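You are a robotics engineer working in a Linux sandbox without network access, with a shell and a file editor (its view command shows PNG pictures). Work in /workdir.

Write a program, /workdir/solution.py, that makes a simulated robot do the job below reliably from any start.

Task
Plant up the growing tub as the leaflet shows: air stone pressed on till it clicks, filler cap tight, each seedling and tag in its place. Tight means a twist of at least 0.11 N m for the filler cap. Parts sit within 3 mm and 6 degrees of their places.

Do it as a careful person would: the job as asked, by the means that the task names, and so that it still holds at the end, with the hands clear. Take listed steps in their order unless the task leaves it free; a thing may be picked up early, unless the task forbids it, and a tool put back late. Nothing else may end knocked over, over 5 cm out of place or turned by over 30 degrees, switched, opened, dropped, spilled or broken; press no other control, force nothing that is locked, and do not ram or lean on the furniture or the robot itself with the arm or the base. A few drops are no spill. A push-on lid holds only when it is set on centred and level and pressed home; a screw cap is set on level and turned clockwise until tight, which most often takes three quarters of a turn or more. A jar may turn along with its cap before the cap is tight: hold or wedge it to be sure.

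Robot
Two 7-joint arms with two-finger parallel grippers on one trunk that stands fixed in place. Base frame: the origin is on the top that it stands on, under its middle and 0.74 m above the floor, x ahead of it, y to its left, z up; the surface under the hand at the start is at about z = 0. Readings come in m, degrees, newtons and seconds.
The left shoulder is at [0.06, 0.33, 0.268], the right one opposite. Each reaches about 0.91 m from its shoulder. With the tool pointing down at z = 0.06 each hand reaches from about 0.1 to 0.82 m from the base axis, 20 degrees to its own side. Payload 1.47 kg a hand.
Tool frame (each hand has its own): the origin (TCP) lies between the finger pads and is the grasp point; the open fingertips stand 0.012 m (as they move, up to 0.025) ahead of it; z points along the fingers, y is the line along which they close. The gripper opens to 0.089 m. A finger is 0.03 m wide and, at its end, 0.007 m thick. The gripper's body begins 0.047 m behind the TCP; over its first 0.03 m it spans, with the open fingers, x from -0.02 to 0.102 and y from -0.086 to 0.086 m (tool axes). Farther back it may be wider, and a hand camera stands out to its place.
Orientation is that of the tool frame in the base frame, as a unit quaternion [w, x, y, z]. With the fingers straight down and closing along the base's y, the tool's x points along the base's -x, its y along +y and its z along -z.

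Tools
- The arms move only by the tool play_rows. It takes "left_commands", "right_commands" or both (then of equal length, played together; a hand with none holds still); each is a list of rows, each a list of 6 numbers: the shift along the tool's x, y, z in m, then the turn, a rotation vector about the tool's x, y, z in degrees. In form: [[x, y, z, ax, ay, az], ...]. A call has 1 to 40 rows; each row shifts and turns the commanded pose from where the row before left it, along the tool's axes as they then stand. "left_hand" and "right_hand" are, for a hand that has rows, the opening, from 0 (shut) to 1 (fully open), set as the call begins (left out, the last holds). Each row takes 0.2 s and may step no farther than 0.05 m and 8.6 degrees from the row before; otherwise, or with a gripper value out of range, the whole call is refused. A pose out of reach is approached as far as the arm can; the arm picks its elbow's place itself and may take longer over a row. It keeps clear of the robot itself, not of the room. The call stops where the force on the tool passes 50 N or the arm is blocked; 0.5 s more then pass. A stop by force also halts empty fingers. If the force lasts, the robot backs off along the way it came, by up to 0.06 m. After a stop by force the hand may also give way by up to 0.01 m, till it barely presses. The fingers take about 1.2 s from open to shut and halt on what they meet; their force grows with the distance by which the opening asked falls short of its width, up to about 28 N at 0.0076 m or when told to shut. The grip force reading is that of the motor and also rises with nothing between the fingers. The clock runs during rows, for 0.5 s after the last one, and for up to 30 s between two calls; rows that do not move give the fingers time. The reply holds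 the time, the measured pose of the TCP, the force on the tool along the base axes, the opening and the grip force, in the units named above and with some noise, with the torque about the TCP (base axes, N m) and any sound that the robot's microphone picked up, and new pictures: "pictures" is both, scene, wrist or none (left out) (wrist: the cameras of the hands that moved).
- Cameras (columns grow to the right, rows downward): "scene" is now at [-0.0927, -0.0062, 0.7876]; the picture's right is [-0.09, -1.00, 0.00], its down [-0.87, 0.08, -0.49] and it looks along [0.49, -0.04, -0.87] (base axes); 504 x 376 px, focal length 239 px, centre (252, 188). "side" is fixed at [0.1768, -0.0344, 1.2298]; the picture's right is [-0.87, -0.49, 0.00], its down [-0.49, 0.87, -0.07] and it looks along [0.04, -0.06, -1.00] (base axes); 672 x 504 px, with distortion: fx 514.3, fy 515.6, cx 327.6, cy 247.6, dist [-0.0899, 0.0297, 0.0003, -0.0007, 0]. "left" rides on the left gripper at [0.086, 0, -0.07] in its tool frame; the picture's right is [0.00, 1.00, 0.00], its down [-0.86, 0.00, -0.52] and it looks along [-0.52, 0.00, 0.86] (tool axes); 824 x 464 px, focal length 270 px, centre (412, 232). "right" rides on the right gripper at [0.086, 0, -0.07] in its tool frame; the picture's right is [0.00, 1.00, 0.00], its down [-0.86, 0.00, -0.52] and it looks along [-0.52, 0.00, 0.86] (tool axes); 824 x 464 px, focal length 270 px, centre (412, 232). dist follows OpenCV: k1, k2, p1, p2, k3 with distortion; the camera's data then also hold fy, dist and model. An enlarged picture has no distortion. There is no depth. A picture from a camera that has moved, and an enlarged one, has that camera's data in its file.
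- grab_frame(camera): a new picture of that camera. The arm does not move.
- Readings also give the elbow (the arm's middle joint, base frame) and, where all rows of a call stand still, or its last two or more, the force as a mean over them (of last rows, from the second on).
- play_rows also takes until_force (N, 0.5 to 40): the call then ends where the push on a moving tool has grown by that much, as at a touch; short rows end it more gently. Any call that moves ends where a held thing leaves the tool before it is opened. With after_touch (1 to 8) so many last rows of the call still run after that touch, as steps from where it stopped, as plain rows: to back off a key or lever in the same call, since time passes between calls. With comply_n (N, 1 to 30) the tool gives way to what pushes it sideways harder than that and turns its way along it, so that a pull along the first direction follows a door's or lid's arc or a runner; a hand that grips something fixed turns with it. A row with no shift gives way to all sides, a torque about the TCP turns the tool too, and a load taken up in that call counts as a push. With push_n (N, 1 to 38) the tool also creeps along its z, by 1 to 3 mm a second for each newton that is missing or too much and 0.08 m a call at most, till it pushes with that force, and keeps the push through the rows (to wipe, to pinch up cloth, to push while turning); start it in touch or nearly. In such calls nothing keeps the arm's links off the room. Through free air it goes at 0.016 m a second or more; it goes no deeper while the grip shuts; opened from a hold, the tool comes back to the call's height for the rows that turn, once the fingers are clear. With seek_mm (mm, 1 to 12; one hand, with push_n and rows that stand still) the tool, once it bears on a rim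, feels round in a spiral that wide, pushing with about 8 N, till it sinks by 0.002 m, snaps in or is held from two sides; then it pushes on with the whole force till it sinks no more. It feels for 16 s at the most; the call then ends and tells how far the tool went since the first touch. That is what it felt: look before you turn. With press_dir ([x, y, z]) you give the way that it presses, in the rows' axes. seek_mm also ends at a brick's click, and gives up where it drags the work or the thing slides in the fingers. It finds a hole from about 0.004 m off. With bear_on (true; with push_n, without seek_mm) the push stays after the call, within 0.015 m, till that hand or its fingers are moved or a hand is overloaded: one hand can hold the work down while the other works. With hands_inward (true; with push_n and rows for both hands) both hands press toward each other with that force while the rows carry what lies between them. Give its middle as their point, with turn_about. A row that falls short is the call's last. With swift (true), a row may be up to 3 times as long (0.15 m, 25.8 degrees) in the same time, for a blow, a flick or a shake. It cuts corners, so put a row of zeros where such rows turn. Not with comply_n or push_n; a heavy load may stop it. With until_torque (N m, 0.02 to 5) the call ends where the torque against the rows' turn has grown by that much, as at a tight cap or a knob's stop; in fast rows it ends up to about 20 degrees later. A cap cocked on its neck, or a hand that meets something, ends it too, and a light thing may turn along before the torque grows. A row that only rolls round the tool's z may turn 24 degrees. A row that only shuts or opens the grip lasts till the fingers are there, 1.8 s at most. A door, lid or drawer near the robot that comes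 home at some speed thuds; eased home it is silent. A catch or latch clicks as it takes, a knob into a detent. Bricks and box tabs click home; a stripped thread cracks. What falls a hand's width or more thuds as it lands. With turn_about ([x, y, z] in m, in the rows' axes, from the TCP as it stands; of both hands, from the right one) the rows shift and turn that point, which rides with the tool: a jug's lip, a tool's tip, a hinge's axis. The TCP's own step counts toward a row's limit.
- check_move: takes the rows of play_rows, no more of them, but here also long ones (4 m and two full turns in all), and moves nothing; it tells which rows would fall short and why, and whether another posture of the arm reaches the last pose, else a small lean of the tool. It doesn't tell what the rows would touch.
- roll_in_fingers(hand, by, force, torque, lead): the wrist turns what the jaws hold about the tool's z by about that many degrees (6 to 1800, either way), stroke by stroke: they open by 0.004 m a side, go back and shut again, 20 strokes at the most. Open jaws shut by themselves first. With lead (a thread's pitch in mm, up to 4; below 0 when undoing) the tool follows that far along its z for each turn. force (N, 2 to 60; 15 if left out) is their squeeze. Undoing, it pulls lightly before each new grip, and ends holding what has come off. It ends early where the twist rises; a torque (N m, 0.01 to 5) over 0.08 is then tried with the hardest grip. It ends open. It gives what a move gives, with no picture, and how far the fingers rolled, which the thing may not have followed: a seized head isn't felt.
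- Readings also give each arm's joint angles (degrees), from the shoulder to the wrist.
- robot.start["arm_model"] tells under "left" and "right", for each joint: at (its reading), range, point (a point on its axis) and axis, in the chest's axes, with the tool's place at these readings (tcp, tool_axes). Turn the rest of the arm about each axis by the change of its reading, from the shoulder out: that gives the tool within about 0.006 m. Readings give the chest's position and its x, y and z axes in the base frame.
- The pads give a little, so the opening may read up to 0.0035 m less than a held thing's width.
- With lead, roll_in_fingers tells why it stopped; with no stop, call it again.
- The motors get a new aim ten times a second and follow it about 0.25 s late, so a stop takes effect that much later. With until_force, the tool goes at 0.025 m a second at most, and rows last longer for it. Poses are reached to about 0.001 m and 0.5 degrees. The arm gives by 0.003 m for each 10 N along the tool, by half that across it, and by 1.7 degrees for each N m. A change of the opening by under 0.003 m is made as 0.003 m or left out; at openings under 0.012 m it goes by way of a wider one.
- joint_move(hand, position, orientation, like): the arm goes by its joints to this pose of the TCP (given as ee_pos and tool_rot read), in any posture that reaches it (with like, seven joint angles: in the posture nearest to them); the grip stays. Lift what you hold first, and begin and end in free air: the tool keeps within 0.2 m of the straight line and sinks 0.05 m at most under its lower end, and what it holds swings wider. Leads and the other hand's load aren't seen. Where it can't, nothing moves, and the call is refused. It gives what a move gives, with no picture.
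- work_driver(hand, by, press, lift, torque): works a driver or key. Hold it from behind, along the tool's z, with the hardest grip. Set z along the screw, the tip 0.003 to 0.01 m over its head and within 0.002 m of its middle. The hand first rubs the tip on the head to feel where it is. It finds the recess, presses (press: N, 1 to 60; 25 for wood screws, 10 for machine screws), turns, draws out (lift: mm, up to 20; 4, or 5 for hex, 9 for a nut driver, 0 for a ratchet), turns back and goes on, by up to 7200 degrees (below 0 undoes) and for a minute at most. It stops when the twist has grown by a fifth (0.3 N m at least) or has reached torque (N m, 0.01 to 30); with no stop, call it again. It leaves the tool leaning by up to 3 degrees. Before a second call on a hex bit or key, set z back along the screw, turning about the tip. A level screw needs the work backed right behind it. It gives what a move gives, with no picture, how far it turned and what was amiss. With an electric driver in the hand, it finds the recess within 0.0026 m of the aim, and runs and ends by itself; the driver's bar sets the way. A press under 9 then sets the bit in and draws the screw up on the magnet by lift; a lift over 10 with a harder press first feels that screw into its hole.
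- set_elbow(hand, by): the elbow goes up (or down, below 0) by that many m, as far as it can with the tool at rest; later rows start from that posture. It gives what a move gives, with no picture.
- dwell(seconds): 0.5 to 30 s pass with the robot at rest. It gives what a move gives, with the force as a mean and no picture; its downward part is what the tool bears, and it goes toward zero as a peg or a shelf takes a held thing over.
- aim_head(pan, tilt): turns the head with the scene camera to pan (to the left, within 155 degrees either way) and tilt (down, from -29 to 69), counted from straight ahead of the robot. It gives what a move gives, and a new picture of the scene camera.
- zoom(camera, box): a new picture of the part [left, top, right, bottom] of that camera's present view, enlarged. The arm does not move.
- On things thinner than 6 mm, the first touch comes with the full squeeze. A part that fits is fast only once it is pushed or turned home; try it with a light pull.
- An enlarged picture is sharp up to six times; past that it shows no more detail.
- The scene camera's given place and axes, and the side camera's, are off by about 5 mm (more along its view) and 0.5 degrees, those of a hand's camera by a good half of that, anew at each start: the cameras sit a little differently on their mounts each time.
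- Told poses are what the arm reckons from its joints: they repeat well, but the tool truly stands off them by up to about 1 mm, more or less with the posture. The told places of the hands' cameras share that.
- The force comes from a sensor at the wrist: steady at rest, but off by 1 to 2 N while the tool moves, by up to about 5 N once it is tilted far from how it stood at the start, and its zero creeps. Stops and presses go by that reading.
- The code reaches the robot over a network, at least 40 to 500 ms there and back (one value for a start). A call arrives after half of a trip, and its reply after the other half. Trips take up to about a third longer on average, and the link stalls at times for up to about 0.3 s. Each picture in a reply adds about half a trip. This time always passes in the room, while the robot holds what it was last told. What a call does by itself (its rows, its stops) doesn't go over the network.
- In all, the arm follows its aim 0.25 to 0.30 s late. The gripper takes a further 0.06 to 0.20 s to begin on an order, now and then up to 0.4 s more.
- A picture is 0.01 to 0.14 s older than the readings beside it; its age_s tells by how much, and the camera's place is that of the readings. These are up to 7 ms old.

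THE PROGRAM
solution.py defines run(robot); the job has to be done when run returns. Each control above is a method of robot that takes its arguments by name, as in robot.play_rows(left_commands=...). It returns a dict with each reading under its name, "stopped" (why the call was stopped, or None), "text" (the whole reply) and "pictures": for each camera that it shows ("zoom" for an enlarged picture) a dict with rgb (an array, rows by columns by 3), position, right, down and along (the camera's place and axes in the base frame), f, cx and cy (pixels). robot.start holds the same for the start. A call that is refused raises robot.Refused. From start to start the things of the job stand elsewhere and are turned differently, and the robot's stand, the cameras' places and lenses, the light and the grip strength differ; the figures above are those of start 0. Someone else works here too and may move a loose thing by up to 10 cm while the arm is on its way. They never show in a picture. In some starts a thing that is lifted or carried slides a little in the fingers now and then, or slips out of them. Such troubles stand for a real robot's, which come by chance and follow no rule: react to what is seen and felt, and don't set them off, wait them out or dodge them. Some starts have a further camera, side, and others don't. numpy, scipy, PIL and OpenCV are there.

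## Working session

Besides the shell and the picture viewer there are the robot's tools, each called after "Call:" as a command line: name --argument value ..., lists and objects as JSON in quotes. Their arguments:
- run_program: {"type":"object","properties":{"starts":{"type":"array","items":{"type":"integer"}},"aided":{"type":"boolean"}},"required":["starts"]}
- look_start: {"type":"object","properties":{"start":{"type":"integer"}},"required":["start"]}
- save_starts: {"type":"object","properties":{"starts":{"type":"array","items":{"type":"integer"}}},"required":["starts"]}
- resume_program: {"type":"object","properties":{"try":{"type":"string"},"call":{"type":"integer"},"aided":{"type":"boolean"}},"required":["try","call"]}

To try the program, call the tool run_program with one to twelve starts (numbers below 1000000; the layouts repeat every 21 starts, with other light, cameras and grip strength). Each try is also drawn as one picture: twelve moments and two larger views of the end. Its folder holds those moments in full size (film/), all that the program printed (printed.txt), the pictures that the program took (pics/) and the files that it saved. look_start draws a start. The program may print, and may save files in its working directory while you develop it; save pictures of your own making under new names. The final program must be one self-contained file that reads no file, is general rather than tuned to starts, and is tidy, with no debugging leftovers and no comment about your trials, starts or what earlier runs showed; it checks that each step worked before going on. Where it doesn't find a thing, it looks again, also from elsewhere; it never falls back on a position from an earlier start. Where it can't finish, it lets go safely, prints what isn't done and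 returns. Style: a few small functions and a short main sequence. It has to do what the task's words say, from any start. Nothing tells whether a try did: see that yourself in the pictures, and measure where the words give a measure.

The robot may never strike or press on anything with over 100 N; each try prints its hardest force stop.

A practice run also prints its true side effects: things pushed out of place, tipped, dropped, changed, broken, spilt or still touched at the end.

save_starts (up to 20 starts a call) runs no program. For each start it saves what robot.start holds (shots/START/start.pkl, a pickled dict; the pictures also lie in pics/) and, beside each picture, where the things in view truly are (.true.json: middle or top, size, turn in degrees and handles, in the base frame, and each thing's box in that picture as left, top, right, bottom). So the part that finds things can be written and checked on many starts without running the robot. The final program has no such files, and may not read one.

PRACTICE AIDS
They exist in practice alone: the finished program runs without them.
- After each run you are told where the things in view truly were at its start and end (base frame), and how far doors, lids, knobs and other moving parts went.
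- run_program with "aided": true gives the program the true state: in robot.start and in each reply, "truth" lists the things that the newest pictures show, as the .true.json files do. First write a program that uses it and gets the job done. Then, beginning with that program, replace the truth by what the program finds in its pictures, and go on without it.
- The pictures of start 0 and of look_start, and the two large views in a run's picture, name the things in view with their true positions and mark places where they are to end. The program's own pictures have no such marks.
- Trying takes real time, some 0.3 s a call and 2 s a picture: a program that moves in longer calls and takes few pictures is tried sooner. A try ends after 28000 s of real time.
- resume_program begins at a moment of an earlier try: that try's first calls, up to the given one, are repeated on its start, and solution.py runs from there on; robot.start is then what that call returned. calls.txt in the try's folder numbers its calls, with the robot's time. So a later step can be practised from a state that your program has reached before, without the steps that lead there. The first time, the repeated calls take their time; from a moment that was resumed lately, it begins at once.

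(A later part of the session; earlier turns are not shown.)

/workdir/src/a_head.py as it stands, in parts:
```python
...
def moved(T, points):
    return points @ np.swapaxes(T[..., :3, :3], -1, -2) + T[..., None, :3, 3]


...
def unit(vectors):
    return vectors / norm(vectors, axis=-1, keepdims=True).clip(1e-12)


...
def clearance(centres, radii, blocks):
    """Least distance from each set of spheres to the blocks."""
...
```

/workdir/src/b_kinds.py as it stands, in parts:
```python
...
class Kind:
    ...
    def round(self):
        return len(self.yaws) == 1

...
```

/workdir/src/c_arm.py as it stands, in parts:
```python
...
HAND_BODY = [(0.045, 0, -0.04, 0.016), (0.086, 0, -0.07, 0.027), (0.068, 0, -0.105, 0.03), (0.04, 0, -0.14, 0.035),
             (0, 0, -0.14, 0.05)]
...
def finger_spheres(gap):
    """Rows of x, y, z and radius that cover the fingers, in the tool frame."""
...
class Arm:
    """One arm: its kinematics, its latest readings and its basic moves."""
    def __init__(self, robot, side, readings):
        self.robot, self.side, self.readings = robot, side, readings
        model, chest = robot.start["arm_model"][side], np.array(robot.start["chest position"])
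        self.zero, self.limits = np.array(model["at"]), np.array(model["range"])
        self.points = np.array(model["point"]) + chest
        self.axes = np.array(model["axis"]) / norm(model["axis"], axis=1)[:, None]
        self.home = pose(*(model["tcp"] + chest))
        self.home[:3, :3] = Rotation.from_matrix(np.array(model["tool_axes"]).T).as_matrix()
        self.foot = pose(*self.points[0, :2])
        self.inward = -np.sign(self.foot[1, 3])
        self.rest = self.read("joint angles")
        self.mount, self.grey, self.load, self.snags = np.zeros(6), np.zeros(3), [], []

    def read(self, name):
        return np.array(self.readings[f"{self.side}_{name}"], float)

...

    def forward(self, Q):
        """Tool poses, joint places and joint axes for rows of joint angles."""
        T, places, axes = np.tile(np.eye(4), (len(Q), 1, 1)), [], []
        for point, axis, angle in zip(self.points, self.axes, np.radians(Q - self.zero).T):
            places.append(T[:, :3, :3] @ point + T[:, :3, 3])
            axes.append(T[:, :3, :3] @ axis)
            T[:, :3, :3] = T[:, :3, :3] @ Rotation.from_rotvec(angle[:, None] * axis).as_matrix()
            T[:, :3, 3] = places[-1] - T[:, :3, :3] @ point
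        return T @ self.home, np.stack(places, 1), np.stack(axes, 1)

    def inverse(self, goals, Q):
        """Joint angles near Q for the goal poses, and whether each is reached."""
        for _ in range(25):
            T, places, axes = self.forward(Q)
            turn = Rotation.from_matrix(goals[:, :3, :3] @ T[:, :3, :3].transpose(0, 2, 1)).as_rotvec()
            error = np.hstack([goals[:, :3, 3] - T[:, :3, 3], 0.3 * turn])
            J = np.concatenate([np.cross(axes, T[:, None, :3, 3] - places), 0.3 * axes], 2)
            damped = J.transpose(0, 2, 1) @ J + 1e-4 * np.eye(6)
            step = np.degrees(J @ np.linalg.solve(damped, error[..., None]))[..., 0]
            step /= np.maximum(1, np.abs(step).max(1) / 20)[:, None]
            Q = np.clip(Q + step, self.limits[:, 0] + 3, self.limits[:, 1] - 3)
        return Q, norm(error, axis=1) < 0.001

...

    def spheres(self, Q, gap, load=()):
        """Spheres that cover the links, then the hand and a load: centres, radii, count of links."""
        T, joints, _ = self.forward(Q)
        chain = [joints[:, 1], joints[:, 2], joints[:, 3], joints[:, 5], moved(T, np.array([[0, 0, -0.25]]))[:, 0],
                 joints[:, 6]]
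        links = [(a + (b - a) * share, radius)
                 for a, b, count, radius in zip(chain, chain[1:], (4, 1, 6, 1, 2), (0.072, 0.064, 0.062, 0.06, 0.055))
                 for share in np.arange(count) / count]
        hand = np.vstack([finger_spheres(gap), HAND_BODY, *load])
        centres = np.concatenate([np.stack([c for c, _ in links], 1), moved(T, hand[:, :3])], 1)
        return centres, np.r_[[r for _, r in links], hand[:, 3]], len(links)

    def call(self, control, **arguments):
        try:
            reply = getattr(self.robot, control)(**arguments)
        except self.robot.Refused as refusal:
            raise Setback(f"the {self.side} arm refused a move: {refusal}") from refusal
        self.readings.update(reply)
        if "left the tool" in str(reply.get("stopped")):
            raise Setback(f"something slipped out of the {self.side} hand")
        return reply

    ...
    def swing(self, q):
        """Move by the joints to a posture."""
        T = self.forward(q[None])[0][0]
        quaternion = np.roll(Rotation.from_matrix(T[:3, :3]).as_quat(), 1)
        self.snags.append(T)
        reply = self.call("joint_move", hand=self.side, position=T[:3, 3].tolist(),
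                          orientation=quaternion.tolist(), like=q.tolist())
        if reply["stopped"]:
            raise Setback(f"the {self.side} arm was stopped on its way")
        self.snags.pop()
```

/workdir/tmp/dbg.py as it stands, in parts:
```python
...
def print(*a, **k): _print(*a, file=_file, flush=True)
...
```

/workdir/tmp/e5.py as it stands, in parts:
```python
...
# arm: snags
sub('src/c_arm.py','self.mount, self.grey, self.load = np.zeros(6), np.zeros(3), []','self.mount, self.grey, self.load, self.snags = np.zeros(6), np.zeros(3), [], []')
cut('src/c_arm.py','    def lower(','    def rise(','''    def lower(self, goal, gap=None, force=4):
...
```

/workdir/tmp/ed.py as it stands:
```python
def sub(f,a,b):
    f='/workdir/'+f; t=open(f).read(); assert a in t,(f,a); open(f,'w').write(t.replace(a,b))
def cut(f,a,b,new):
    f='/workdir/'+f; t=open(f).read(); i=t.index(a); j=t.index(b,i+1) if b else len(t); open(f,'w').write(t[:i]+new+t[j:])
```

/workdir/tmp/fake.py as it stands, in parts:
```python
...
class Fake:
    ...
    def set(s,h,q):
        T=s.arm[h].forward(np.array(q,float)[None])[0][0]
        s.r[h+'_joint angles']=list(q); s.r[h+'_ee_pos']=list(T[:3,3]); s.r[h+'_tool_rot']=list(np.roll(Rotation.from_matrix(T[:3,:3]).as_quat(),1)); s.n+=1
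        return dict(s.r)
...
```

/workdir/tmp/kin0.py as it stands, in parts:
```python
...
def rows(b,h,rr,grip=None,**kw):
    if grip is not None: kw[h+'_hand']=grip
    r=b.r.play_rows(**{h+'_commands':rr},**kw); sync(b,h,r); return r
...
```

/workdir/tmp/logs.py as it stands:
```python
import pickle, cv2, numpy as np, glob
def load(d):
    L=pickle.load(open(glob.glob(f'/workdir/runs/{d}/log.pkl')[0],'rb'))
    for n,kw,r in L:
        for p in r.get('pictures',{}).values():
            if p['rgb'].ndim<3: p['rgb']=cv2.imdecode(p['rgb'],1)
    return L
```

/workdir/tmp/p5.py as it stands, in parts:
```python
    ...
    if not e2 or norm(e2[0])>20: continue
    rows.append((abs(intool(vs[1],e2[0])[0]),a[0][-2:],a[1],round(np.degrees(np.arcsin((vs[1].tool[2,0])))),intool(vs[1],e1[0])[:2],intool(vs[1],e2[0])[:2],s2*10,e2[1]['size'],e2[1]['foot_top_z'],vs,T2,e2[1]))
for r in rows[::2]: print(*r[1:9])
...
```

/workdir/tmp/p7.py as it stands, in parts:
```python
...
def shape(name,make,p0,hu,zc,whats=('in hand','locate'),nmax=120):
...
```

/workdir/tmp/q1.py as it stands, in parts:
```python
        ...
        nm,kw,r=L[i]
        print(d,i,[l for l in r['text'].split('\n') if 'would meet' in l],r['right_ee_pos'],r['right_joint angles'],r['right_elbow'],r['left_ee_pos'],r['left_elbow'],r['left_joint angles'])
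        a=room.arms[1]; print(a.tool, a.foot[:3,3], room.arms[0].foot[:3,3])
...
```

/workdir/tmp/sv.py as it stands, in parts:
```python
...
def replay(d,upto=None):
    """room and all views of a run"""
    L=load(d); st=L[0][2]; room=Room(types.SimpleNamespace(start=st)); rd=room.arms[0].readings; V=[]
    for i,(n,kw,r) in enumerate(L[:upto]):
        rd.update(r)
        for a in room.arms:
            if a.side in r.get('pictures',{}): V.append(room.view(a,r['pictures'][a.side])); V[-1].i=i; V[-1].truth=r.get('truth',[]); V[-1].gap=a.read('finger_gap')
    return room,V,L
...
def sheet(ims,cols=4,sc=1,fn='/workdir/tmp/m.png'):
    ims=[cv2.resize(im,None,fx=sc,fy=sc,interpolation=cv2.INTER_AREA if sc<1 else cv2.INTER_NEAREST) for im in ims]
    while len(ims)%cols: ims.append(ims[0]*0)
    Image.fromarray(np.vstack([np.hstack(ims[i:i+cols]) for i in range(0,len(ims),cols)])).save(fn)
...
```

```bash
cd /workdir; cat tmp/pl2.out | cut -c1-230 | grep -E 'FAIL|[^0-9][0-4]\]|-[0-9]\]' | cut -c1-260; for s in 33 34 35 36 37 38 39 40 41 42; do echo == $s; grep -E 'DROP|SETBACK|FALLEN|Error|Setback|REFUSED' runs/022_start$s/notes.txt | sed -E "s/'size': [^]]*\], //; s/'name': //; s/'centre'://; s/'foot_top_z'//; s/DROP ([a-z]+ )?([a-z]+) ([a-z]+) .*/D \2 \3/" | awk '/^D /{printf "%s; ", $2" "$3; next}{print}' | cut -c1-260; done
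```

```text
6: air[l-36 10][r 14] lid[l 14] fil[l-24 9][l 13] net[l-12 10] net[r 14] net[r 14] net[r-42 -2][r 14] pur[r12 7] gre[l 14] pur[r-12 9] gre[r 14] ora[r 14] ora[r 13] whi[r 14] whi[r 13] 45 28s
7: airFAIL no arm can take the air stone to its place[array([ 38.,  -5.,   0., 119.,  -0.,  66., -55.]), array([  8., -14.,   0., 128.,  -0.,  66., -82.]), array([ 38.,  -5.,   0., 119.,  -0.,  66., -55.])] lid[r12 10] fil[r 10] n
10: air[l-12 11][l 14] lid[l 14] fil[l-42 9][l 13] net[r-42 4][r12 10] net[l 11] net[r 14] net[r24 7][l 14] pur[l 14] gre[l 14] pur[r 11] gre[r 14] ora[r 13] ora[r-12 11] whi[r 13] whi[r 13] 48 33s
== 33
cap high; tag moving; tag high; seedling moving; seedling moving; pot moving; pot moving; FALLEN 243 {'net pot',  [0.324, -0.352, 0.097], 'yaw': 13.0, 'tilt': 43, : [0.061, 0.133]}
FALLEN 264 {'green basil seedling',  [0.4, -0.428, 0.017], 'yaw': -125.0, 'tilt': 86, : [-0.008, 0.041]}
FALLEN 285 {'experiment tag',  [0.296, -0.383, 0.007], 'yaw': -146.0, 'tilt': 90, : [0.006, 0.008]}
FALLEN 306 {'control tag',  [0.409, -0.633, 0.046], 'yaw': -83.0, 'tilt': 0, : [0.012, 0.08]}
FALLEN 327 {'net pot',  [0.671, -0.558, -0.718], 'yaw': -122.0, 'tilt': 74, : [-0.757, -0.68]}
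FALLEN 327 {'purple basil seedling',  [0.381, -0.11, 0.017], 'yaw': 12.0, 'tilt': 86, : [-0.01, 0.044]}
FALLEN 348 {'filler cap',  [0.092, 0.09, 0.02], 'yaw': -136.0, 'tilt': 90, : [-0.009, 0.048]}
== 34
SETBACK the air stone is not in the fingers
cap moving; tag low; tag moving; seedling moving; seedling moving; pot moving; pot high; FALLEN 285 {'green basil seedling',  [0.37, -0.246, 0.017], 'yaw': 2.0, 'tilt': 86, : [-0.007, 0.042]}
FALLEN 306 {'control tag',  [0.463, -0.306, 0.001], 'yaw': 51.0, 'tilt': 90, : [0.0, 0.002]}
FALLEN 327 {'net pot',  [0.374, -0.475, 0.018], 'yaw': -66.0, 'tilt': 0, : [0.0, 0.036]}
FALLEN 348 {'purple basil seedling',  [0.373, -0.173, 0.017], 'yaw': -85.0, 'tilt': 86, : [-0.01, 0.045]}
FALLEN 369 {'net pot',  [0.426, -0.381, 0.022], 'yaw': -47.0, 'tilt': 74, : [-0.007, 0.05]}
FALLEN 390 {'experiment tag',  [0.527, -0.434, 0.046], 'yaw': -91.0, 'tilt': 0, : [0.012, 0.08]}
FALLEN 411 {'filler cap',  [0.32, 0.182, 0.009], 'yaw': 22.0, 'tilt': 0, : [0.0, 0.018]}
== 35
cap low; tag high; tag high; seedling moving; SETBACK the purple seedling is not where it was
SETBACK the net pot is not where it was
pot moving; FALLEN 229 {'net pot',  [0.724, -0.57, -0.718], 'yaw': -162.0, 'tilt': 74, : [-0.754, -0.682]}
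FALLEN 229 {'control tag',  [0.465, -0.577, 0.046], 'yaw': -90.0, 'tilt': 0, : [0.012, 0.08]}
FALLEN 250 {'green basil seedling',  [0.172, -0.239, 0.017], 'yaw': 65.0, 'tilt': 86, : [-0.008, 0.043]}
FALLEN 250 {'net pot',  [0.325, -0.592, 0.018], 'yaw': -26.0, 'tilt': 0, : [0.0, 0.036]}
FALLEN 271 {'purple basil seedling',  [0.151, -0.297, 0.039], 'yaw': -91.0, 'tilt': 0, : [0.0, 0.078]}
FALLEN 271 {'experiment tag',  [0.462, -0.625, 0.046], 'yaw': -90.0, 'tilt': 6, : [0.012, 0.081]}
FALLEN 292 {'filler cap',  [0.153, -0.175, 0.009], 'yaw': -51.0, 'tilt': 0, : [0.0, 0.018]}
== 36
stone moving; cap moving; tag moving; SETBACK something slipped out of the right hand
seedling high; seedling moving; pot low; pot high; FALLEN 209 {'net pot',  [0.207, -0.462, 0.018], 'yaw': -105.0, 'tilt': 0, : [0.0, 0.036]}
FALLEN 231 {'net pot',  [0.313, -0.348, 0.018], 'yaw': -2.0, 'tilt': 0, : [0.0, 0.036]}
FALLEN 253 {'green basil seedling',  [0.245, -0.397, 0.017], 'yaw': -5.0, 'tilt': 86, : [-0.01, 0.045]}
FALLEN 274 {'experiment tag',  [0.376, -0.293, 0.001], 'yaw': -7.0, 'tilt': 90, : [0.0, 0.002]}
FALLEN 295 {'control tag',  [0.461, -0.316, 0.046], 'yaw': -80.0, 'tilt': 3, : [0.012, 0.08]}
FALLEN 316 {'net pot',  [0.416, -0.418, 0.022], 'yaw': -23.0, 'tilt': 74, : [-0.017, 0.06]}
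FALLEN 337 {'purple basil seedling',  [0.344, -0.149, 0.023], 'yaw': -66.0, 'tilt': 86, : [-0.003, 0.049]}
FALLEN 358 {'air stone',  [0.253, 0.045, 0.021], 'yaw': 64.0, 'tilt': 0, : [0.006, 0.036]}
FALLEN 380 {'filler cap',  [0.328, 0.145, 0.009], 'yaw': 2.0, 'tilt': 180, : [0.0, 0.018]}
== 37
stone moving; cap moving; tag high; tag high; seedling moving; seedling low; pot moving; pot low; FALLEN 210 {'net pot',  [0.282, -0.481, 0.022], 'yaw': -129.0, 'tilt': 74, : [-0.007, 0.05]}
FALLEN 232 {'green basil seedling',  [0.253, 0.092, 0.023], 'yaw': 168.0, 'tilt': 86, : [-0.004, 0.05]}
FALLEN 255 {'experiment tag',  [0.327, -0.304, 0.046], 'yaw': -63.0, 'tilt': 0, : [0.012, 0.08]}
FALLEN 277 {'net pot',  [0.449, -0.433, 0.018], 'yaw': -6.0, 'tilt': 180, : [0.0, 0.036]}
FALLEN 298 {'control tag',  [0.347, -0.344, 0.046], 'yaw': -64.0, 'tilt': 9, : [0.01, 0.082]}
FALLEN 319 {'purple basil seedling',  [0.243, -0.325, 0.039], 'yaw': 93.0, 'tilt': 0, : [0.0, 0.078]}
FALLEN 340 {'air stone',  [0.39, -0.026, 0.015], 'yaw': -167.0, 'tilt': 90, : [-0.001, 0.03]}
FALLEN 361 {'filler cap',  [0.21, 0.135, 0.015], 'yaw': -42.0, 'tilt': 0, : [0.006, 0.024]}
== 38
SETBACK something is in the way of the left hand
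tag moving; tag high; seedling high; seedling moving; pot moving; SETBACK the right arm was stopped on its way
FALLEN 223 {'green basil seedling',  [0.382, -0.376, -0.723], 'yaw': -163.0, 'tilt': 86, : [-0.747, -0.698]}
FALLEN 223 {'control tag',  [0.461, -0.216, 0.046], 'yaw': -98.0, 'tilt': 8, : [0.011, 0.082]}
FALLEN 244 {'net pot',  [0.761, -0.344, -0.718], 'yaw': 154.0, 'tilt': 74, : [-0.757, -0.68]}
FALLEN 244 {'purple basil seedling',  [0.185, -0.2, 0.039], 'yaw': -74.0, 'tilt': 0, : [0.0, 0.078]}
SETBACK the right arm was stopped on its way
FALLEN 274 {'experiment tag',  [0.353, -0.045, 0.001], 'yaw': -95.0, 'tilt': 90, : [0.0, 0.002]}
== 39
cap low; tag moving; tag low; seedling moving; seedling moving; pot high; FALLEN 249 {'green basil seedling',  [0.112, -0.008, 0.017], 'yaw': -18.0, 'tilt': 86, : [-0.01, 0.045]}
FALLEN 271 {'net pot',  [0.338, -0.142, 0.018], 'yaw': -169.0, 'tilt': 0, : [0.0, 0.036]}
SETBACK the right arm was stopped on its way
FALLEN 295 {'experiment tag',  [0.382, -0.08, 0.001], 'yaw': -92.0, 'tilt': 90, : [0.0, 0.002]}
FALLEN 317 {'purple basil seedling',  [0.491, 0.066, 0.017], 'yaw': -159.0, 'tilt': 86, : [-0.009, 0.043]}
FALLEN 339 {'control tag',  [0.442, -0.26, 0.046], 'yaw': -86.0, 'tilt': 0, : [0.012, 0.08]}
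FALLEN 361 {'filler cap',  [0.195, 0.274, 0.009], 'yaw': -70.0, 'tilt': 0, : [0.0, 0.018]}
== 40
cap low; tag moving; tag moving; seedling moving; seedling high; pot high; pot moving; FALLEN 196 {'net pot',  [0.302, -0.257, 0.028], 'yaw': 165.0, 'tilt': 74, : [-0.011, 0.066]}
FALLEN 217 {'green basil seedling',  [0.589, -0.598, 0.017], 'yaw': 31.0, 'tilt': 86, : [-0.008, 0.042]}
FALLEN 239 {'control tag',  [0.311, -0.616, 0.009], 'yaw': -106.0, 'tilt': 103, : [0.0, 0.017]}
FALLEN 260 {'net pot',  [0.14, -0.673, 0.018], 'yaw': -166.0, 'tilt': 180, : [0.0, 0.036]}
FALLEN 281 {'purple basil seedling',  [0.522, -0.828, 0.017], 'yaw': 130.0, 'tilt': 86, : [-0.01, 0.045]}
FALLEN 303 {'experiment tag',  [0.335, -0.501, 0.001], 'yaw': -149.0, 'tilt': 90, : [0.0, 0.002]}
FALLEN 324 {'filler cap',  [0.187, 0.071, 0.009], 'yaw': 162.0, 'tilt': 0, : [0.0, 0.018]}
== 41
stone low; cap low; tag low; tag moving; seedling low; pot high; SETBACK the net pot is not where it was
FALLEN 187 {'experiment tag',  [0.459, -0.17, 0.046], 'yaw': -85.0, 'tilt': 9, : [0.01, 0.082]}
SETBACK the right arm was stopped on its way
FALLEN 210 {'control tag',  [0.404, -0.183, 0.001], 'yaw': -86.0, 'tilt': 90, : [0.0, 0.002]}
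SETBACK the right arm was stopped on its way
FALLEN 235 {'net pot',  [0.635, -0.226, 0.018], 'yaw': -33.0, 'tilt': 0, : [0.0, 0.036]}
FALLEN 257 {'purple basil seedling',  [0.268, -0.059, 0.039], 'yaw': -125.0, 'tilt': 0, : [0.0, 0.078]}
FALLEN 278 {'air stone',  [0.361, 0.253, 0.015], 'yaw': -144.0, 'tilt': 180, : [0.0, 0.03]}
FALLEN 300 {'filler cap',  [0.187, 0.429, 0.009], 'yaw': -28.0, 'tilt': 0, : [0.0, 0.018]}
== 42
    raise Setback(f"a {kind.name} is not in sight")
<run_path>.Setback: a net pot is not in sight
```

```bash
cd /workdir; for s in 38 39 41; do grep -B3 -E 'SETBACK (the right arm was|something is in)' runs/022_start$s/notes.txt | cut -c1-200; echo; done; grep -B8 'not in the fingers' runs/022_start34/notes.txt | cut -c1-200;  grep -B2 'not where' runs/022_start{35,41}/notes.txt | cut -c1-200; cat > tmp/q2.py <<'E'
from sv import *
np.set_printoptions(precision=3,suppress=True,linewidth=200)
for s in (38,39,41):
    L=load(f'022_start{s}'); rd={}
    for i,(nm,kw,r) in enumerate(L):
        if nm=='joint_move' and r.get('stopped'):
            print(s,i,r['stopped'][:200],'from',rd['right_ee_pos'],np.round(rd['right_joint angles']),'goal',np.round(kw['position'],3),np.round(kw['like']),'at',r['right_ee_pos'],np.round(r['right_joint angles']),r['right_contact_force'])
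        rd.update(r)
E
cd tmp; python3 q2.py
```

```text
[121] locate filler cap d=[-1.6 -4.1  0. ] 0.0/0.0 ERR=[ 0.6 -0.2  0. ] tilt 0 [1.]
[124] locate filler cap d=[ 0.1 -0.1  0. ] 0.0/0.0 ERR=[ 0.7 -0.3  0. ] tilt 0 [1. 1.]
     [126] t=236.6 play_rows the force on the tool changed by as much as w []
SETBACK something is in the way of the left hand
--
DROP net pot moving [ 0.556 -0.16   0.25 ]
     [203] t=374.2 play_rows None ['heard: thud, thud']
     [204] t=378.7 joint_move the arm was blocked (forearm on something out []
SETBACK the right arm was stopped on its way
--
FALLEN 244 {'name': 'net pot', 'centre': [0.761, -0.344, -0.718], 'size': [0.052, 0.049, 0.036], 'yaw': 154.0, 'tilt': 74, 'foot_top_z': [-0.757, -0.68]}
FALLEN 244 {'name': 'purple basil seedling', 'centre': [0.185, -0.2, 0.039], 'size': [0.035, 0.035, 0.078], 'yaw': -74.0, 'tilt': 0, 'foot_top_z': [0.0, 0.078]}
     [251] t=459.8 joint_move the arm was blocked (forearm on something out []
SETBACK the right arm was stopped on its way

FALLEN 249 {'name': 'green basil seedling', 'centre': [0.112, -0.008, 0.017], 'size': [0.035, 0.035, 0.078], 'yaw': -18.0, 'tilt': 86, 'foot_top_z': [-0.01, 0.045]}
FALLEN 271 {'name': 'net pot', 'centre': [0.338, -0.142, 0.018], 'size': [0.052, 0.049, 0.036], 'yaw': -169.0, 'tilt': 0, 'foot_top_z': [0.0, 0.036]}
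     [272] t=540.3 joint_move the arm was blocked; the commanded pose is no []
SETBACK the right arm was stopped on its way

EXPLORE 169
FALLEN 187 {'name': 'experiment tag', 'centre': [0.459, -0.17, 0.046], 'size': [0.03, 0.002, 0.068], 'yaw': -85.0, 'tilt': 9, 'foot_top_z': [0.01, 0.082]}
     [187] t=335.0 joint_move the arm was blocked; the commanded pose is no []
SETBACK the right arm was stopped on its way
FALLEN 210 {'name': 'control tag', 'centre': [0.404, -0.183, 0.001], 'size': [0.03, 0.002, 0.068], 'yaw': -86.0, 'tilt': 90, 'foot_top_z': [0.0, 0.002]}
     [211] t=386.7 joint_move the arm was blocked; the commanded pose is no []
SETBACK the right arm was stopped on its way

[67] calibrate tub d=[0. 0. 0.] 0.0/0.0 ERR=[-15.8   1.2  -0.5] tilt 0 yaw -0.4 [1.   0.98 0.8  0.85 0.6  0.8  0.73 0.83 0.86 0.86 0.86] [ 0.0011 -0.0034  0.0055  0.4056  0.0161  0.1932]
[67] tube tub d=[0. 0. 0.] 0.0/0.0 ERR=[ 0.2  1.1 -0.5] tilt 0 yaw -0.4 0.01 0.4
[67] CARRY air stone left 24.0 9.26
[72] locate air stone d=[2.8 0.8 0. ] 0.0/0.0 ERR=[0.2 0.2 0. ] tilt 0 [1.]
[75] locate air stone d=[0. 0. 0.] 0.0/0.0 ERR=[0.2 0.2 0. ] tilt 0 [1. 1.]
[82] in hand air stone d=[-0.7 -0.1  0.5] 0.0/0.2 ERR=[ 0.4 -0.7  0.3] tilt 0 [0.8767]
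     [84] t=168.9 play_rows the held thing left the tool; the commanded p ['heard: thud']
   deliver: something slipped out of the left hand
SETBACK the air stone is not in the fingers
runs/022_start35/notes.txt-DROP green seedling moving [ 0.306 -0.233  0.249]
runs/022_start35/notes.txt-[180] locate purple seedling d=[-11.2   4.2   0. ] 0.0/0.0 ERR=[21.5 19.3  0. ] tilt 0 [0.3596]
runs/022_start35/notes.txt:SETBACK the purple seedling is not where it was
runs/022_start35/notes.txt-[187] locate net pot d=[ 2.7 -0.3  0. ] 0.0/0.0 ERR=[ 0.6 -0.4  0. ] tilt 0 [1.]
runs/022_start35/notes.txt-[190] locate net pot d=[0.1 0.  0. ] 0.0/0.0 ERR=[-16.4 -56.4   0. ] tilt 0 [1.     0.0317]
runs/022_start35/notes.txt:SETBACK the net pot is not where it was
--
runs/022_start41/notes.txt-[162] locate net pot d=[-4.1 -3.3  0. ] 0.0/0.0 ERR=[-6.4 -2.7  0. ] tilt 0 [0.4333]
runs/022_start41/notes.txt-[165] locate net pot d=[-0.5 -0.1  0. ] 0.0/0.0 ERR=[-6.8 -2.8  0. ] tilt 0 [0.4333 0.3226]
runs/022_start41/notes.txt:SETBACK the net pot is not where it was
38 204 stopped (right hand): the arm was blocked (forearm on something outside); the commanded pose is now the measured one from [0.5564, -0.1605, 0.25] [ 14.  10.   5. 102.  -1.  69.  20.] goal [ 0.124 -0.195  0.25 ] [ 30. -50.  15. 150.  15. 103.   8.] at [0.1378, -0.1864, 0.2553] [ 26. -48.  17. 148.  15. 102.   6.] [-0.3, 0.3, -0.3]
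38 251 stopped (right hand): the arm was blocked (forearm on something outside); the commanded pose is now the measured one from [0.1847, -0.1597, 0.2505] [ 20. -62.  23. 154.  20.  86. -60.] goal [ 0.22 -0.18  0.25] [ 26. -56.  13. 154.  11.  81.   1.] at [0.2119, -0.1756, 0.2522] [ 23. -58.  15. 154.  13.  83. -16.] [-0.3, 0.2, -0.1]
39 272 stopped (right hand): the arm was blocked; the commanded pose is now the measured one from [0.4342, -0.3954, 0.4295] [ -9. -33.  -0. 120.  -0.  73.   0.] goal [ 0.298 -0.142  0.25 ] [  38.  -34.   -0.  144.   -0.   70. -142.] at [0.3069, -0.1468, 0.2554] [  34.  -34.    2.  143.    1.   70. -137.] [-0.4, 0.1, 0.3]
41 187 stopped (right hand): the arm was blocked; the commanded pose is now the measured one from [0.4346, -0.3957, 0.4299] [-10. -33.  -0. 120.  -0.  72.   0.] goal [ 0.419 -0.17   0.25 ] [  69.  -21.  -40.  129.  -14.   68. -144.] at [0.4499, -0.2617, 0.3257] [ 31. -24. -18. 126.  -6.  69. -90.] [0.0, -0.2, 0.7]
41 211 stopped (right hand): the arm was blocked; the commanded pose is now the measured one from [0.4349, -0.3961, 0.4301] [ -9. -33.  -0. 120.  -0.  73.   0.] goal [ 0.364 -0.183  0.25 ] [  48.  -28.  -19.  139.   -9.   69. -146.] at [0.3957, -0.2218, 0.2854] [  36.  -29.  -15.  134.   -8.   70. -115.] [-0.2, -0.2, 0.5]
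```

```bash
cd /workdir; cat > tmp/q2.py <<'E'
from sv import *
np.set_printoptions(precision=3,suppress=True,linewidth=200)
for s in (38,39,41):
    room,V,L=replay(f'022_start{s}',1); rd=room.arms[0].readings; a=room.arms[1]; print('end',room.end)
    for i,(nm,kw,r) in enumerate(L):
        rd.update(r)
        if nm=='joint_move' and r.get('stopped'):
            c,rad,n=a.spheres(a.read('joint angles')[None],.089)
            j=np.argmin(c[0,:,1]-rad); T,P,_=a.forward(a.read('joint angles')[None])
            print(s,i,'elbow',r['right_elbow'],'sphere',j,c[0,j],'min y',(c[0,:,1]-rad).min().round(3),'margins',[round(float(clearance(c,rad,[b])[0]),3) for b in room.fixtures[:4]],P[0,2],P[0,3]); 
            if s==41: print(r['text'][:300])
    # closest non-blocked approaches
    best=[]
    for i,(nm,kw,r) in enumerate(L):
        if 'right_joint angles' in r and not r.get('stopped'):
            c,rad,n=a.spheres(np.array(r['right_joint angles'])[None],.089); best.append((round(float((c[0,:n,1]-rad[:n]).min()),3),i,r['right_elbow']))
    print(sorted(best)[:3])
E
cd tmp; python3 q2.py
```

```text
end -0.45199999999999957
38 204 elbow [-0.113, -0.3988, 0.5012] sphere 4 [-0.136 -0.427  0.463] min y -0.491 margins [0.026, 0.1, 0.13, 0.195] [-0.136 -0.427  0.463] [-0.113 -0.399  0.501]
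38 251 elbow [-0.1479, -0.4039, 0.468] sphere 4 [-0.167 -0.428  0.425] min y -0.492 margins [0.025, 0.1, 0.168, 0.218] [-0.167 -0.428  0.425] [-0.148 -0.404  0.468]
[(-0.498, 247, [-0.1471, -0.396, 0.4721]), (-0.496, 249, [-0.1603, -0.3969, 0.4567]), (-0.485, 7, [-0.034, -0.396, 0.5432])]
end -0.44799999999999957
39 272 elbow [-0.0409, -0.3969, 0.5401] sphere 4 [-0.076 -0.423  0.51 ] min y -0.487 margins [0.026, 0.094, 0.215, 0.27] [-0.076 -0.423  0.51 ] [-0.041 -0.397  0.54 ]
[(-0.491, 302, [0.05, -0.394, 0.559]), (-0.49, 298, [0.0501, -0.3929, 0.559]), (-0.489, 296, [0.0508, -0.3929, 0.559])]
end -0.44799999999999957
41 187 elbow [0.0029, -0.3829, 0.5549] sphere 4 [-0.044 -0.392  0.535] min y -0.456 margins [0.057, 0.067, 0.226, 0.27] [-0.044 -0.392  0.535] [ 0.004 -0.383  0.555]
t: 335.0
left_ee_pos: [0.3047, 0.6211, 0.4293]
left_tool_rot: [-0.075, 0.892, 0.417, 0.158]
left_contact_force: [-1.0, -1.1, -1.4]
left_ft_torque: [0.2, -0.18, 0.0]
left_finger_gap: 0.0691
left_grip_force: 0.1
left_joint angles: [-48.9, -32.8, -0.6, 120.3, -0.6, 72.5, 0.7]
left_elbow: [-0.0159, 0.24
41 211 elbow [-0.0109, -0.397, 0.5489] sphere 4 [-0.055 -0.412  0.525] min y -0.476 margins [0.037, 0.074, 0.226, 0.27] [-0.055 -0.412  0.525] [-0.011 -0.397  0.549]
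t: 386.7
left_ee_pos: [0.3044, 0.6217, 0.4296]
left_tool_rot: [-0.073, 0.892, 0.418, 0.156]
left_contact_force: [-1.0, -0.9, -1.1]
left_ft_torque: [0.17, -0.16, -0.01]
left_finger_gap: 0.0888
left_grip_force: 0.1
left_joint angles: [-49.1, -32.5, -0.6, 119.9, -0.5, 72.8, 0.6]
left_elbow: [-0.015, 0.
[(-0.495, 263, [-0.047, -0.3939, 0.538]), (-0.492, 257, [-0.0469, -0.392, 0.5392]), (-0.491, 259, [-0.046, -0.3901, 0.5389])]
```

View /workdir/runs/022_start41/film.png

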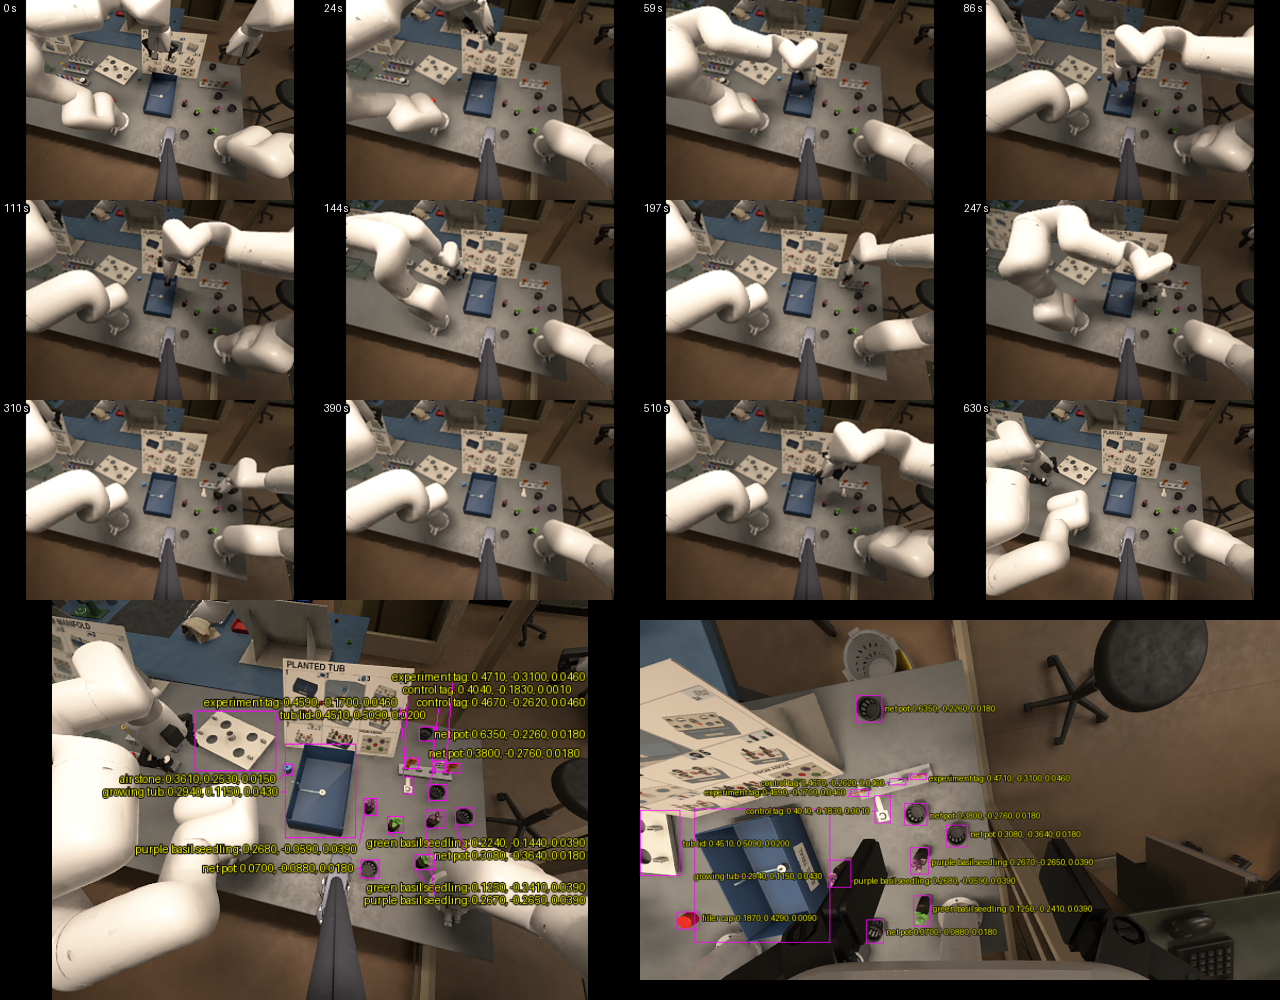

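```bash
cd /workdir/tmp; cat > q3.py <<'E'
from sv import *
np.set_printoptions(precision=3,suppress=True,linewidth=200)
ims=[]
for d in sorted(glob.glob('/workdir/runs/02[12]*')):
    L=pickle.load(open(d+'/log.pkl','rb')); st=L[0][2]
    if 'side' not in st['pictures'] or len(ims)>=2: continue
    rd=dict(st); arms=[Arm(types.SimpleNamespace(start=st),s,rd) for s in('left','right')]; p=st['pictures']['side']; im=cv2.resize(p['rgb'],None,fx=2,fy=2,interpolation=cv2.INTER_CUBIC)
    R=np.array([p['right'],p['down'],p['along']]); 
    for a in arms:
        c,rad,n=a.spheres(a.read('joint angles')[None],.089); q=(c[0]-p['position'])@R.T
        uv=cv2.projectPoints(q,np.zeros(3),np.zeros(3),np.array([[p['f'],0,p['cx']],[0,p.get('fy',p['f']),p['cy']],[0,0,1.]]),np.array(p.get('dist',[0]*5),float))[0][:,0]*2
        for k in range(n): cv2.circle(im,tuple(uv[k].astype(int)),int(2*p['f']*rad[k]/q[k,2]),(255,0,0) if k in(4,5) else (0,200,0),1)
        T,P,A=a.forward(a.read('joint angles')[None]); e=np.array([P[0,3],P[0,3]+.1*A[0,3]]); q=(e-p['position'])@R.T; u=(q[:,:2]/q[:,2:]*p['f']+[p['cx'],p['cy']])*2; cv2.arrowedLine(im,tuple(u[0].astype(int)),tuple(u[1].astype(int)),(0,0,255),2)
    ims.append(im); print(d,arms[1].points,arms[1].axes,arms[1].zero)
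sheet(ims[:1],1)
E
python3 q3.py | head -20
```

```text
/workdir/runs/021_start21 [[ 0.06  -0.33   0.268]
 [ 0.06  -0.33   0.268]
 [ 0.007 -0.221  0.535]
 [ 0.048 -0.248  0.554]
 [ 0.324 -0.466  0.557]
 [ 0.324 -0.466  0.557]
 [ 0.382 -0.515  0.46 ]] [[ 0.     0.     1.   ]
 [ 0.9    0.437  0.   ]
 [-0.18   0.371  0.911]
 [ 0.608  0.77  -0.194]
 [ 0.742 -0.637 -0.208]
 [ 0.652  0.758  0.   ]
 [-0.001  0.001 -1.   ]] [-64.11 -24.35  27.99 124.01  11.42  78.08 139.32]
/workdir/runs/021_start22 [[ 0.06  -0.33   0.268]
 [ 0.06  -0.33   0.268]
 [ 0.054 -0.254  0.551]
 [ 0.055 -0.304  0.565]
 [ 0.066 -0.654  0.59 ]
 [ 0.066 -0.654  0.59 ]
 [ 0.068 -0.73   0.493]] [[ 0.     0.     1.   ]
```

View /workdir/tmp/m.png

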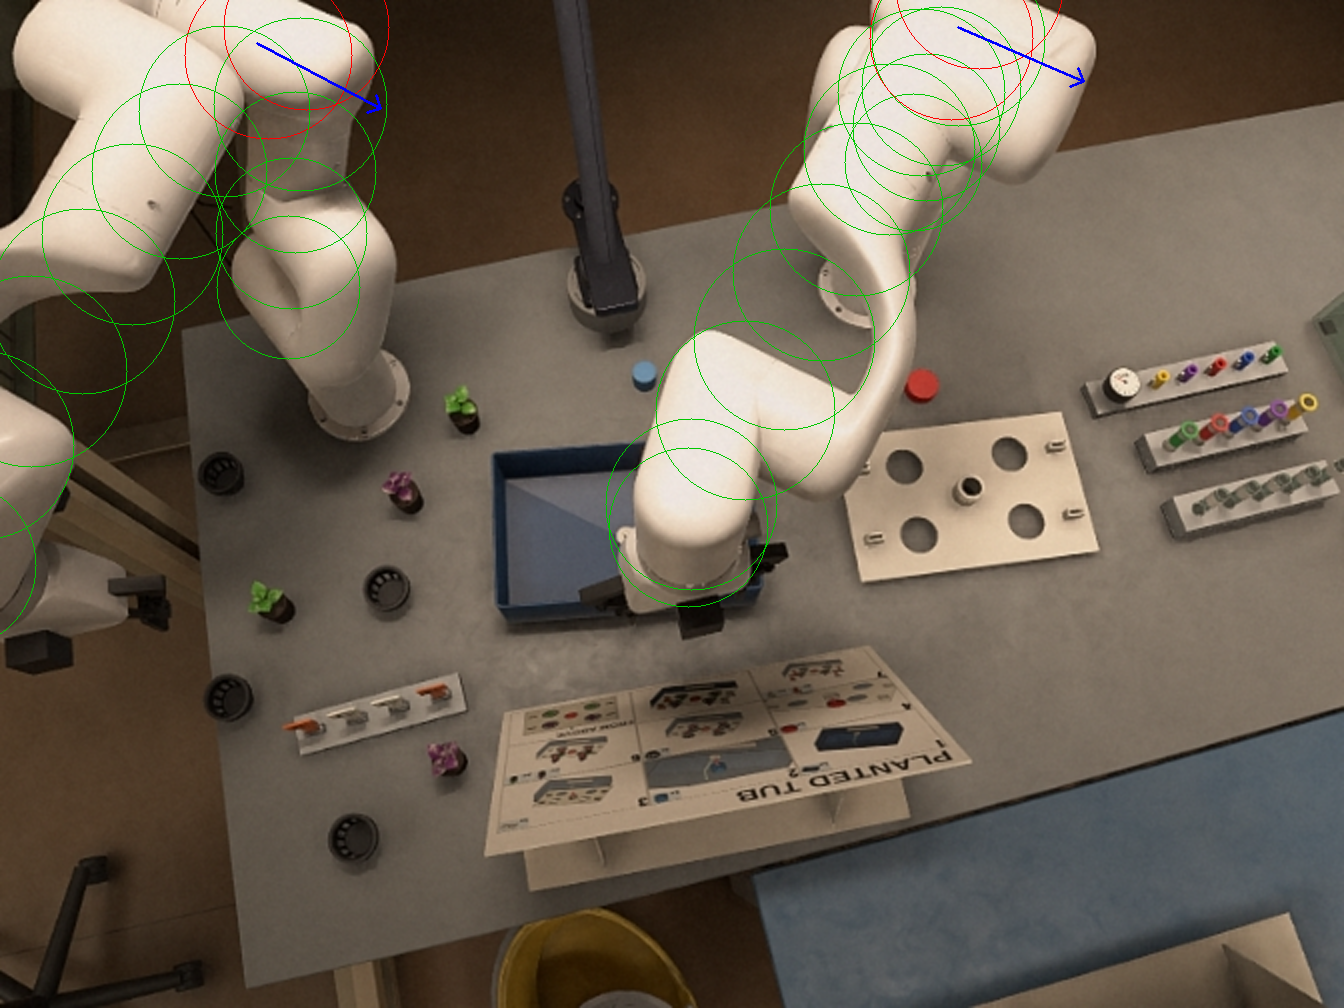

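```bash
cd /workdir/tmp; cat > e6.py <<'E'
from ed import *
sub('src/c_arm.py','''        self.rest = self.read("joint angles")
''','''        self.rest = self.read("joint angles")
        self.links = self.cover_links()
''')
sub('src/c_arm.py','''    def read(self, name):''','''    def cover_links(self):
        """For each link up to the wrist, rows of x, y, z and radius at the model's posture."""
        _, shoulder, top, elbow, _, wrist, flange = self.points
        up, out, bend = top - shoulder, -self.inward * self.axes, self.home[:3, 2]
        back = self.axes[4] * (self.axes[4] @ (elbow - wrist))
        links = [[(shoulder, 0.06), (shoulder - [0, 0, 0.08], 0.056)],
                 [(shoulder + share * up - 0.07 * out[1], 0.056) for share in (0, 0.17, 0.34)]
                 + [(shoulder + share * up, 0.056) for share in (0.45, 0.62, 0.8)],
                 [(elbow, 0.058), (shoulder + 0.92 * up, 0.056)],
                 [(place + 0.068 * out[3], 0.054) for place in (elbow, (elbow + wrist + 0.8 * back) / 2)]
                 + [(wrist + 0.8 * back + 0.05 * out[3], 0.054)] + [(wrist + share * back, 0.052) for share in (0.75, 0.6, 0.45)],
                 [(wrist + share * back + side * out[5], 0.044) for share, side in ((0.35, 0.045), (0.18, 0.07), (0, 0.068))],
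                 [(wrist, 0.056), (flange - 0.125 * bend, 0.052), (flange - 0.07 * bend, 0.052), (flange - 0.02 * bend, 0.052)]]
        return [np.array([[*centre, radius] for centre, radius in link]) for link in links]

    def read(self, name):''')
cut('src/c_arm.py','    def forward(','    def inverse(','''    def frames(self, Q):
        """How each link has moved from the model's posture, for rows of joint angles."""
        turns = np.tile(np.eye(4), (7, len(Q), 1, 1))
        for turn, point, axis, angle in zip(turns, self.points, self.axes, (Q - self.zero).T):
            turn[:, :3, :3] = Rotation.from_rotvec(angle[:, None] * axis, degrees=True).as_matrix()
            turn[:, :3, 3] = point - turn[:, :3, :3] @ point
        return np.array(list(itertools.accumulate(turns, np.matmul)))

''')
sub('src/c_arm.py','''            T, places, axes = self.forward(Q)
''','''            frames = self.frames(Q).swapaxes(0, 1)
            T, axes = frames[:, 6] @ self.home, (frames[..., :3, :3] @ self.axes[..., None])[..., 0]
            places = moved(frames, self.points[:, None])[:, :, 0]
''')
cut('src/c_arm.py','    def spheres(','    def call(','''    def spheres(self, Q, gap, load=()):
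        """Spheres that cover the links, then the hand and a load: centres, radii, count of links."""
        frames, hand = self.frames(Q), np.vstack([finger_spheres(gap), HAND_BODY, *load])
        frames[6] = frames[6] @ self.home
        centres = [moved(frame, rows[:, :3]) for frame, rows in zip(frames, self.links + [hand])]
        radii = np.vstack(self.links + [hand])[:, 3]
        return np.concatenate(centres, 1), radii, len(radii) - len(hand)

''')
sub('src/c_arm.py','T = self.forward(q[None])[0][0]','T = self.frames(q[None])[6, 0] @ self.home')
E
python3 e6.py; grep -n forward ../src/*.py fake.py; cat > q3.py <<'E'
from sv import *
ims=[]; seen=set()
for d in sorted(glob.glob('/workdir/runs/02[12]*')):
    L=pickle.load(open(d+'/log.pkl','rb')); st=L[0][2]
    cam='side' if 'side' in st['pictures'] and len(ims)%2==0 else 'scene'
    if (cam=='scene' and len(ims)%2==0) or len(ims)>=4: continue
    rd=dict(st); arms=[Arm(types.SimpleNamespace(start=st),s,rd) for s in('left','right')]; p=st['pictures'][cam]; k=800/p['rgb'].shape[1]; im=cv2.resize(p['rgb'],(800,600),interpolation=cv2.INTER_CUBIC)
    R=np.array([p['right'],p['down'],p['along']]); mask=np.zeros((600,800),np.uint8)
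    S=np.random.default_rng(0).normal(size=(300,3)); S=unit(S)
    for a in arms:
        c,rad,n=a.spheres(a.read('joint angles')[None],.089)
        for cc,r in zip(c[0],rad):
            q=(cc+r*S-p['position'])@R.T
            if q[:,2].min()<.02 or np.abs(q[:,:2]/q[:,2:]).max()>(1.1 if cam=='side' else 9): continue
            uv=cv2.projectPoints(q,np.zeros(3),np.zeros(3),np.array([[p['f'],0,p['cx']],[0,p.get('fy',p['f']),p['cy']],[0,0,1.]]),np.array(p.get('dist',[0]*5),float))[0][:,0]*k
            cv2.fillConvexPoly(mask,cv2.convexHull(uv.astype(np.int32)),1)
    cv2.drawContours(im,cv2.findContours(mask,cv2.RETR_LIST,cv2.CHAIN_APPROX_NONE)[0],-1,(0,255,0),1)
    ims.append(im)
sheet(ims,2)
E
python3 q3.py
```

```text
fake.py:10:        T=s.arm[h].forward(np.array(q,float)[None])[0][0]
```

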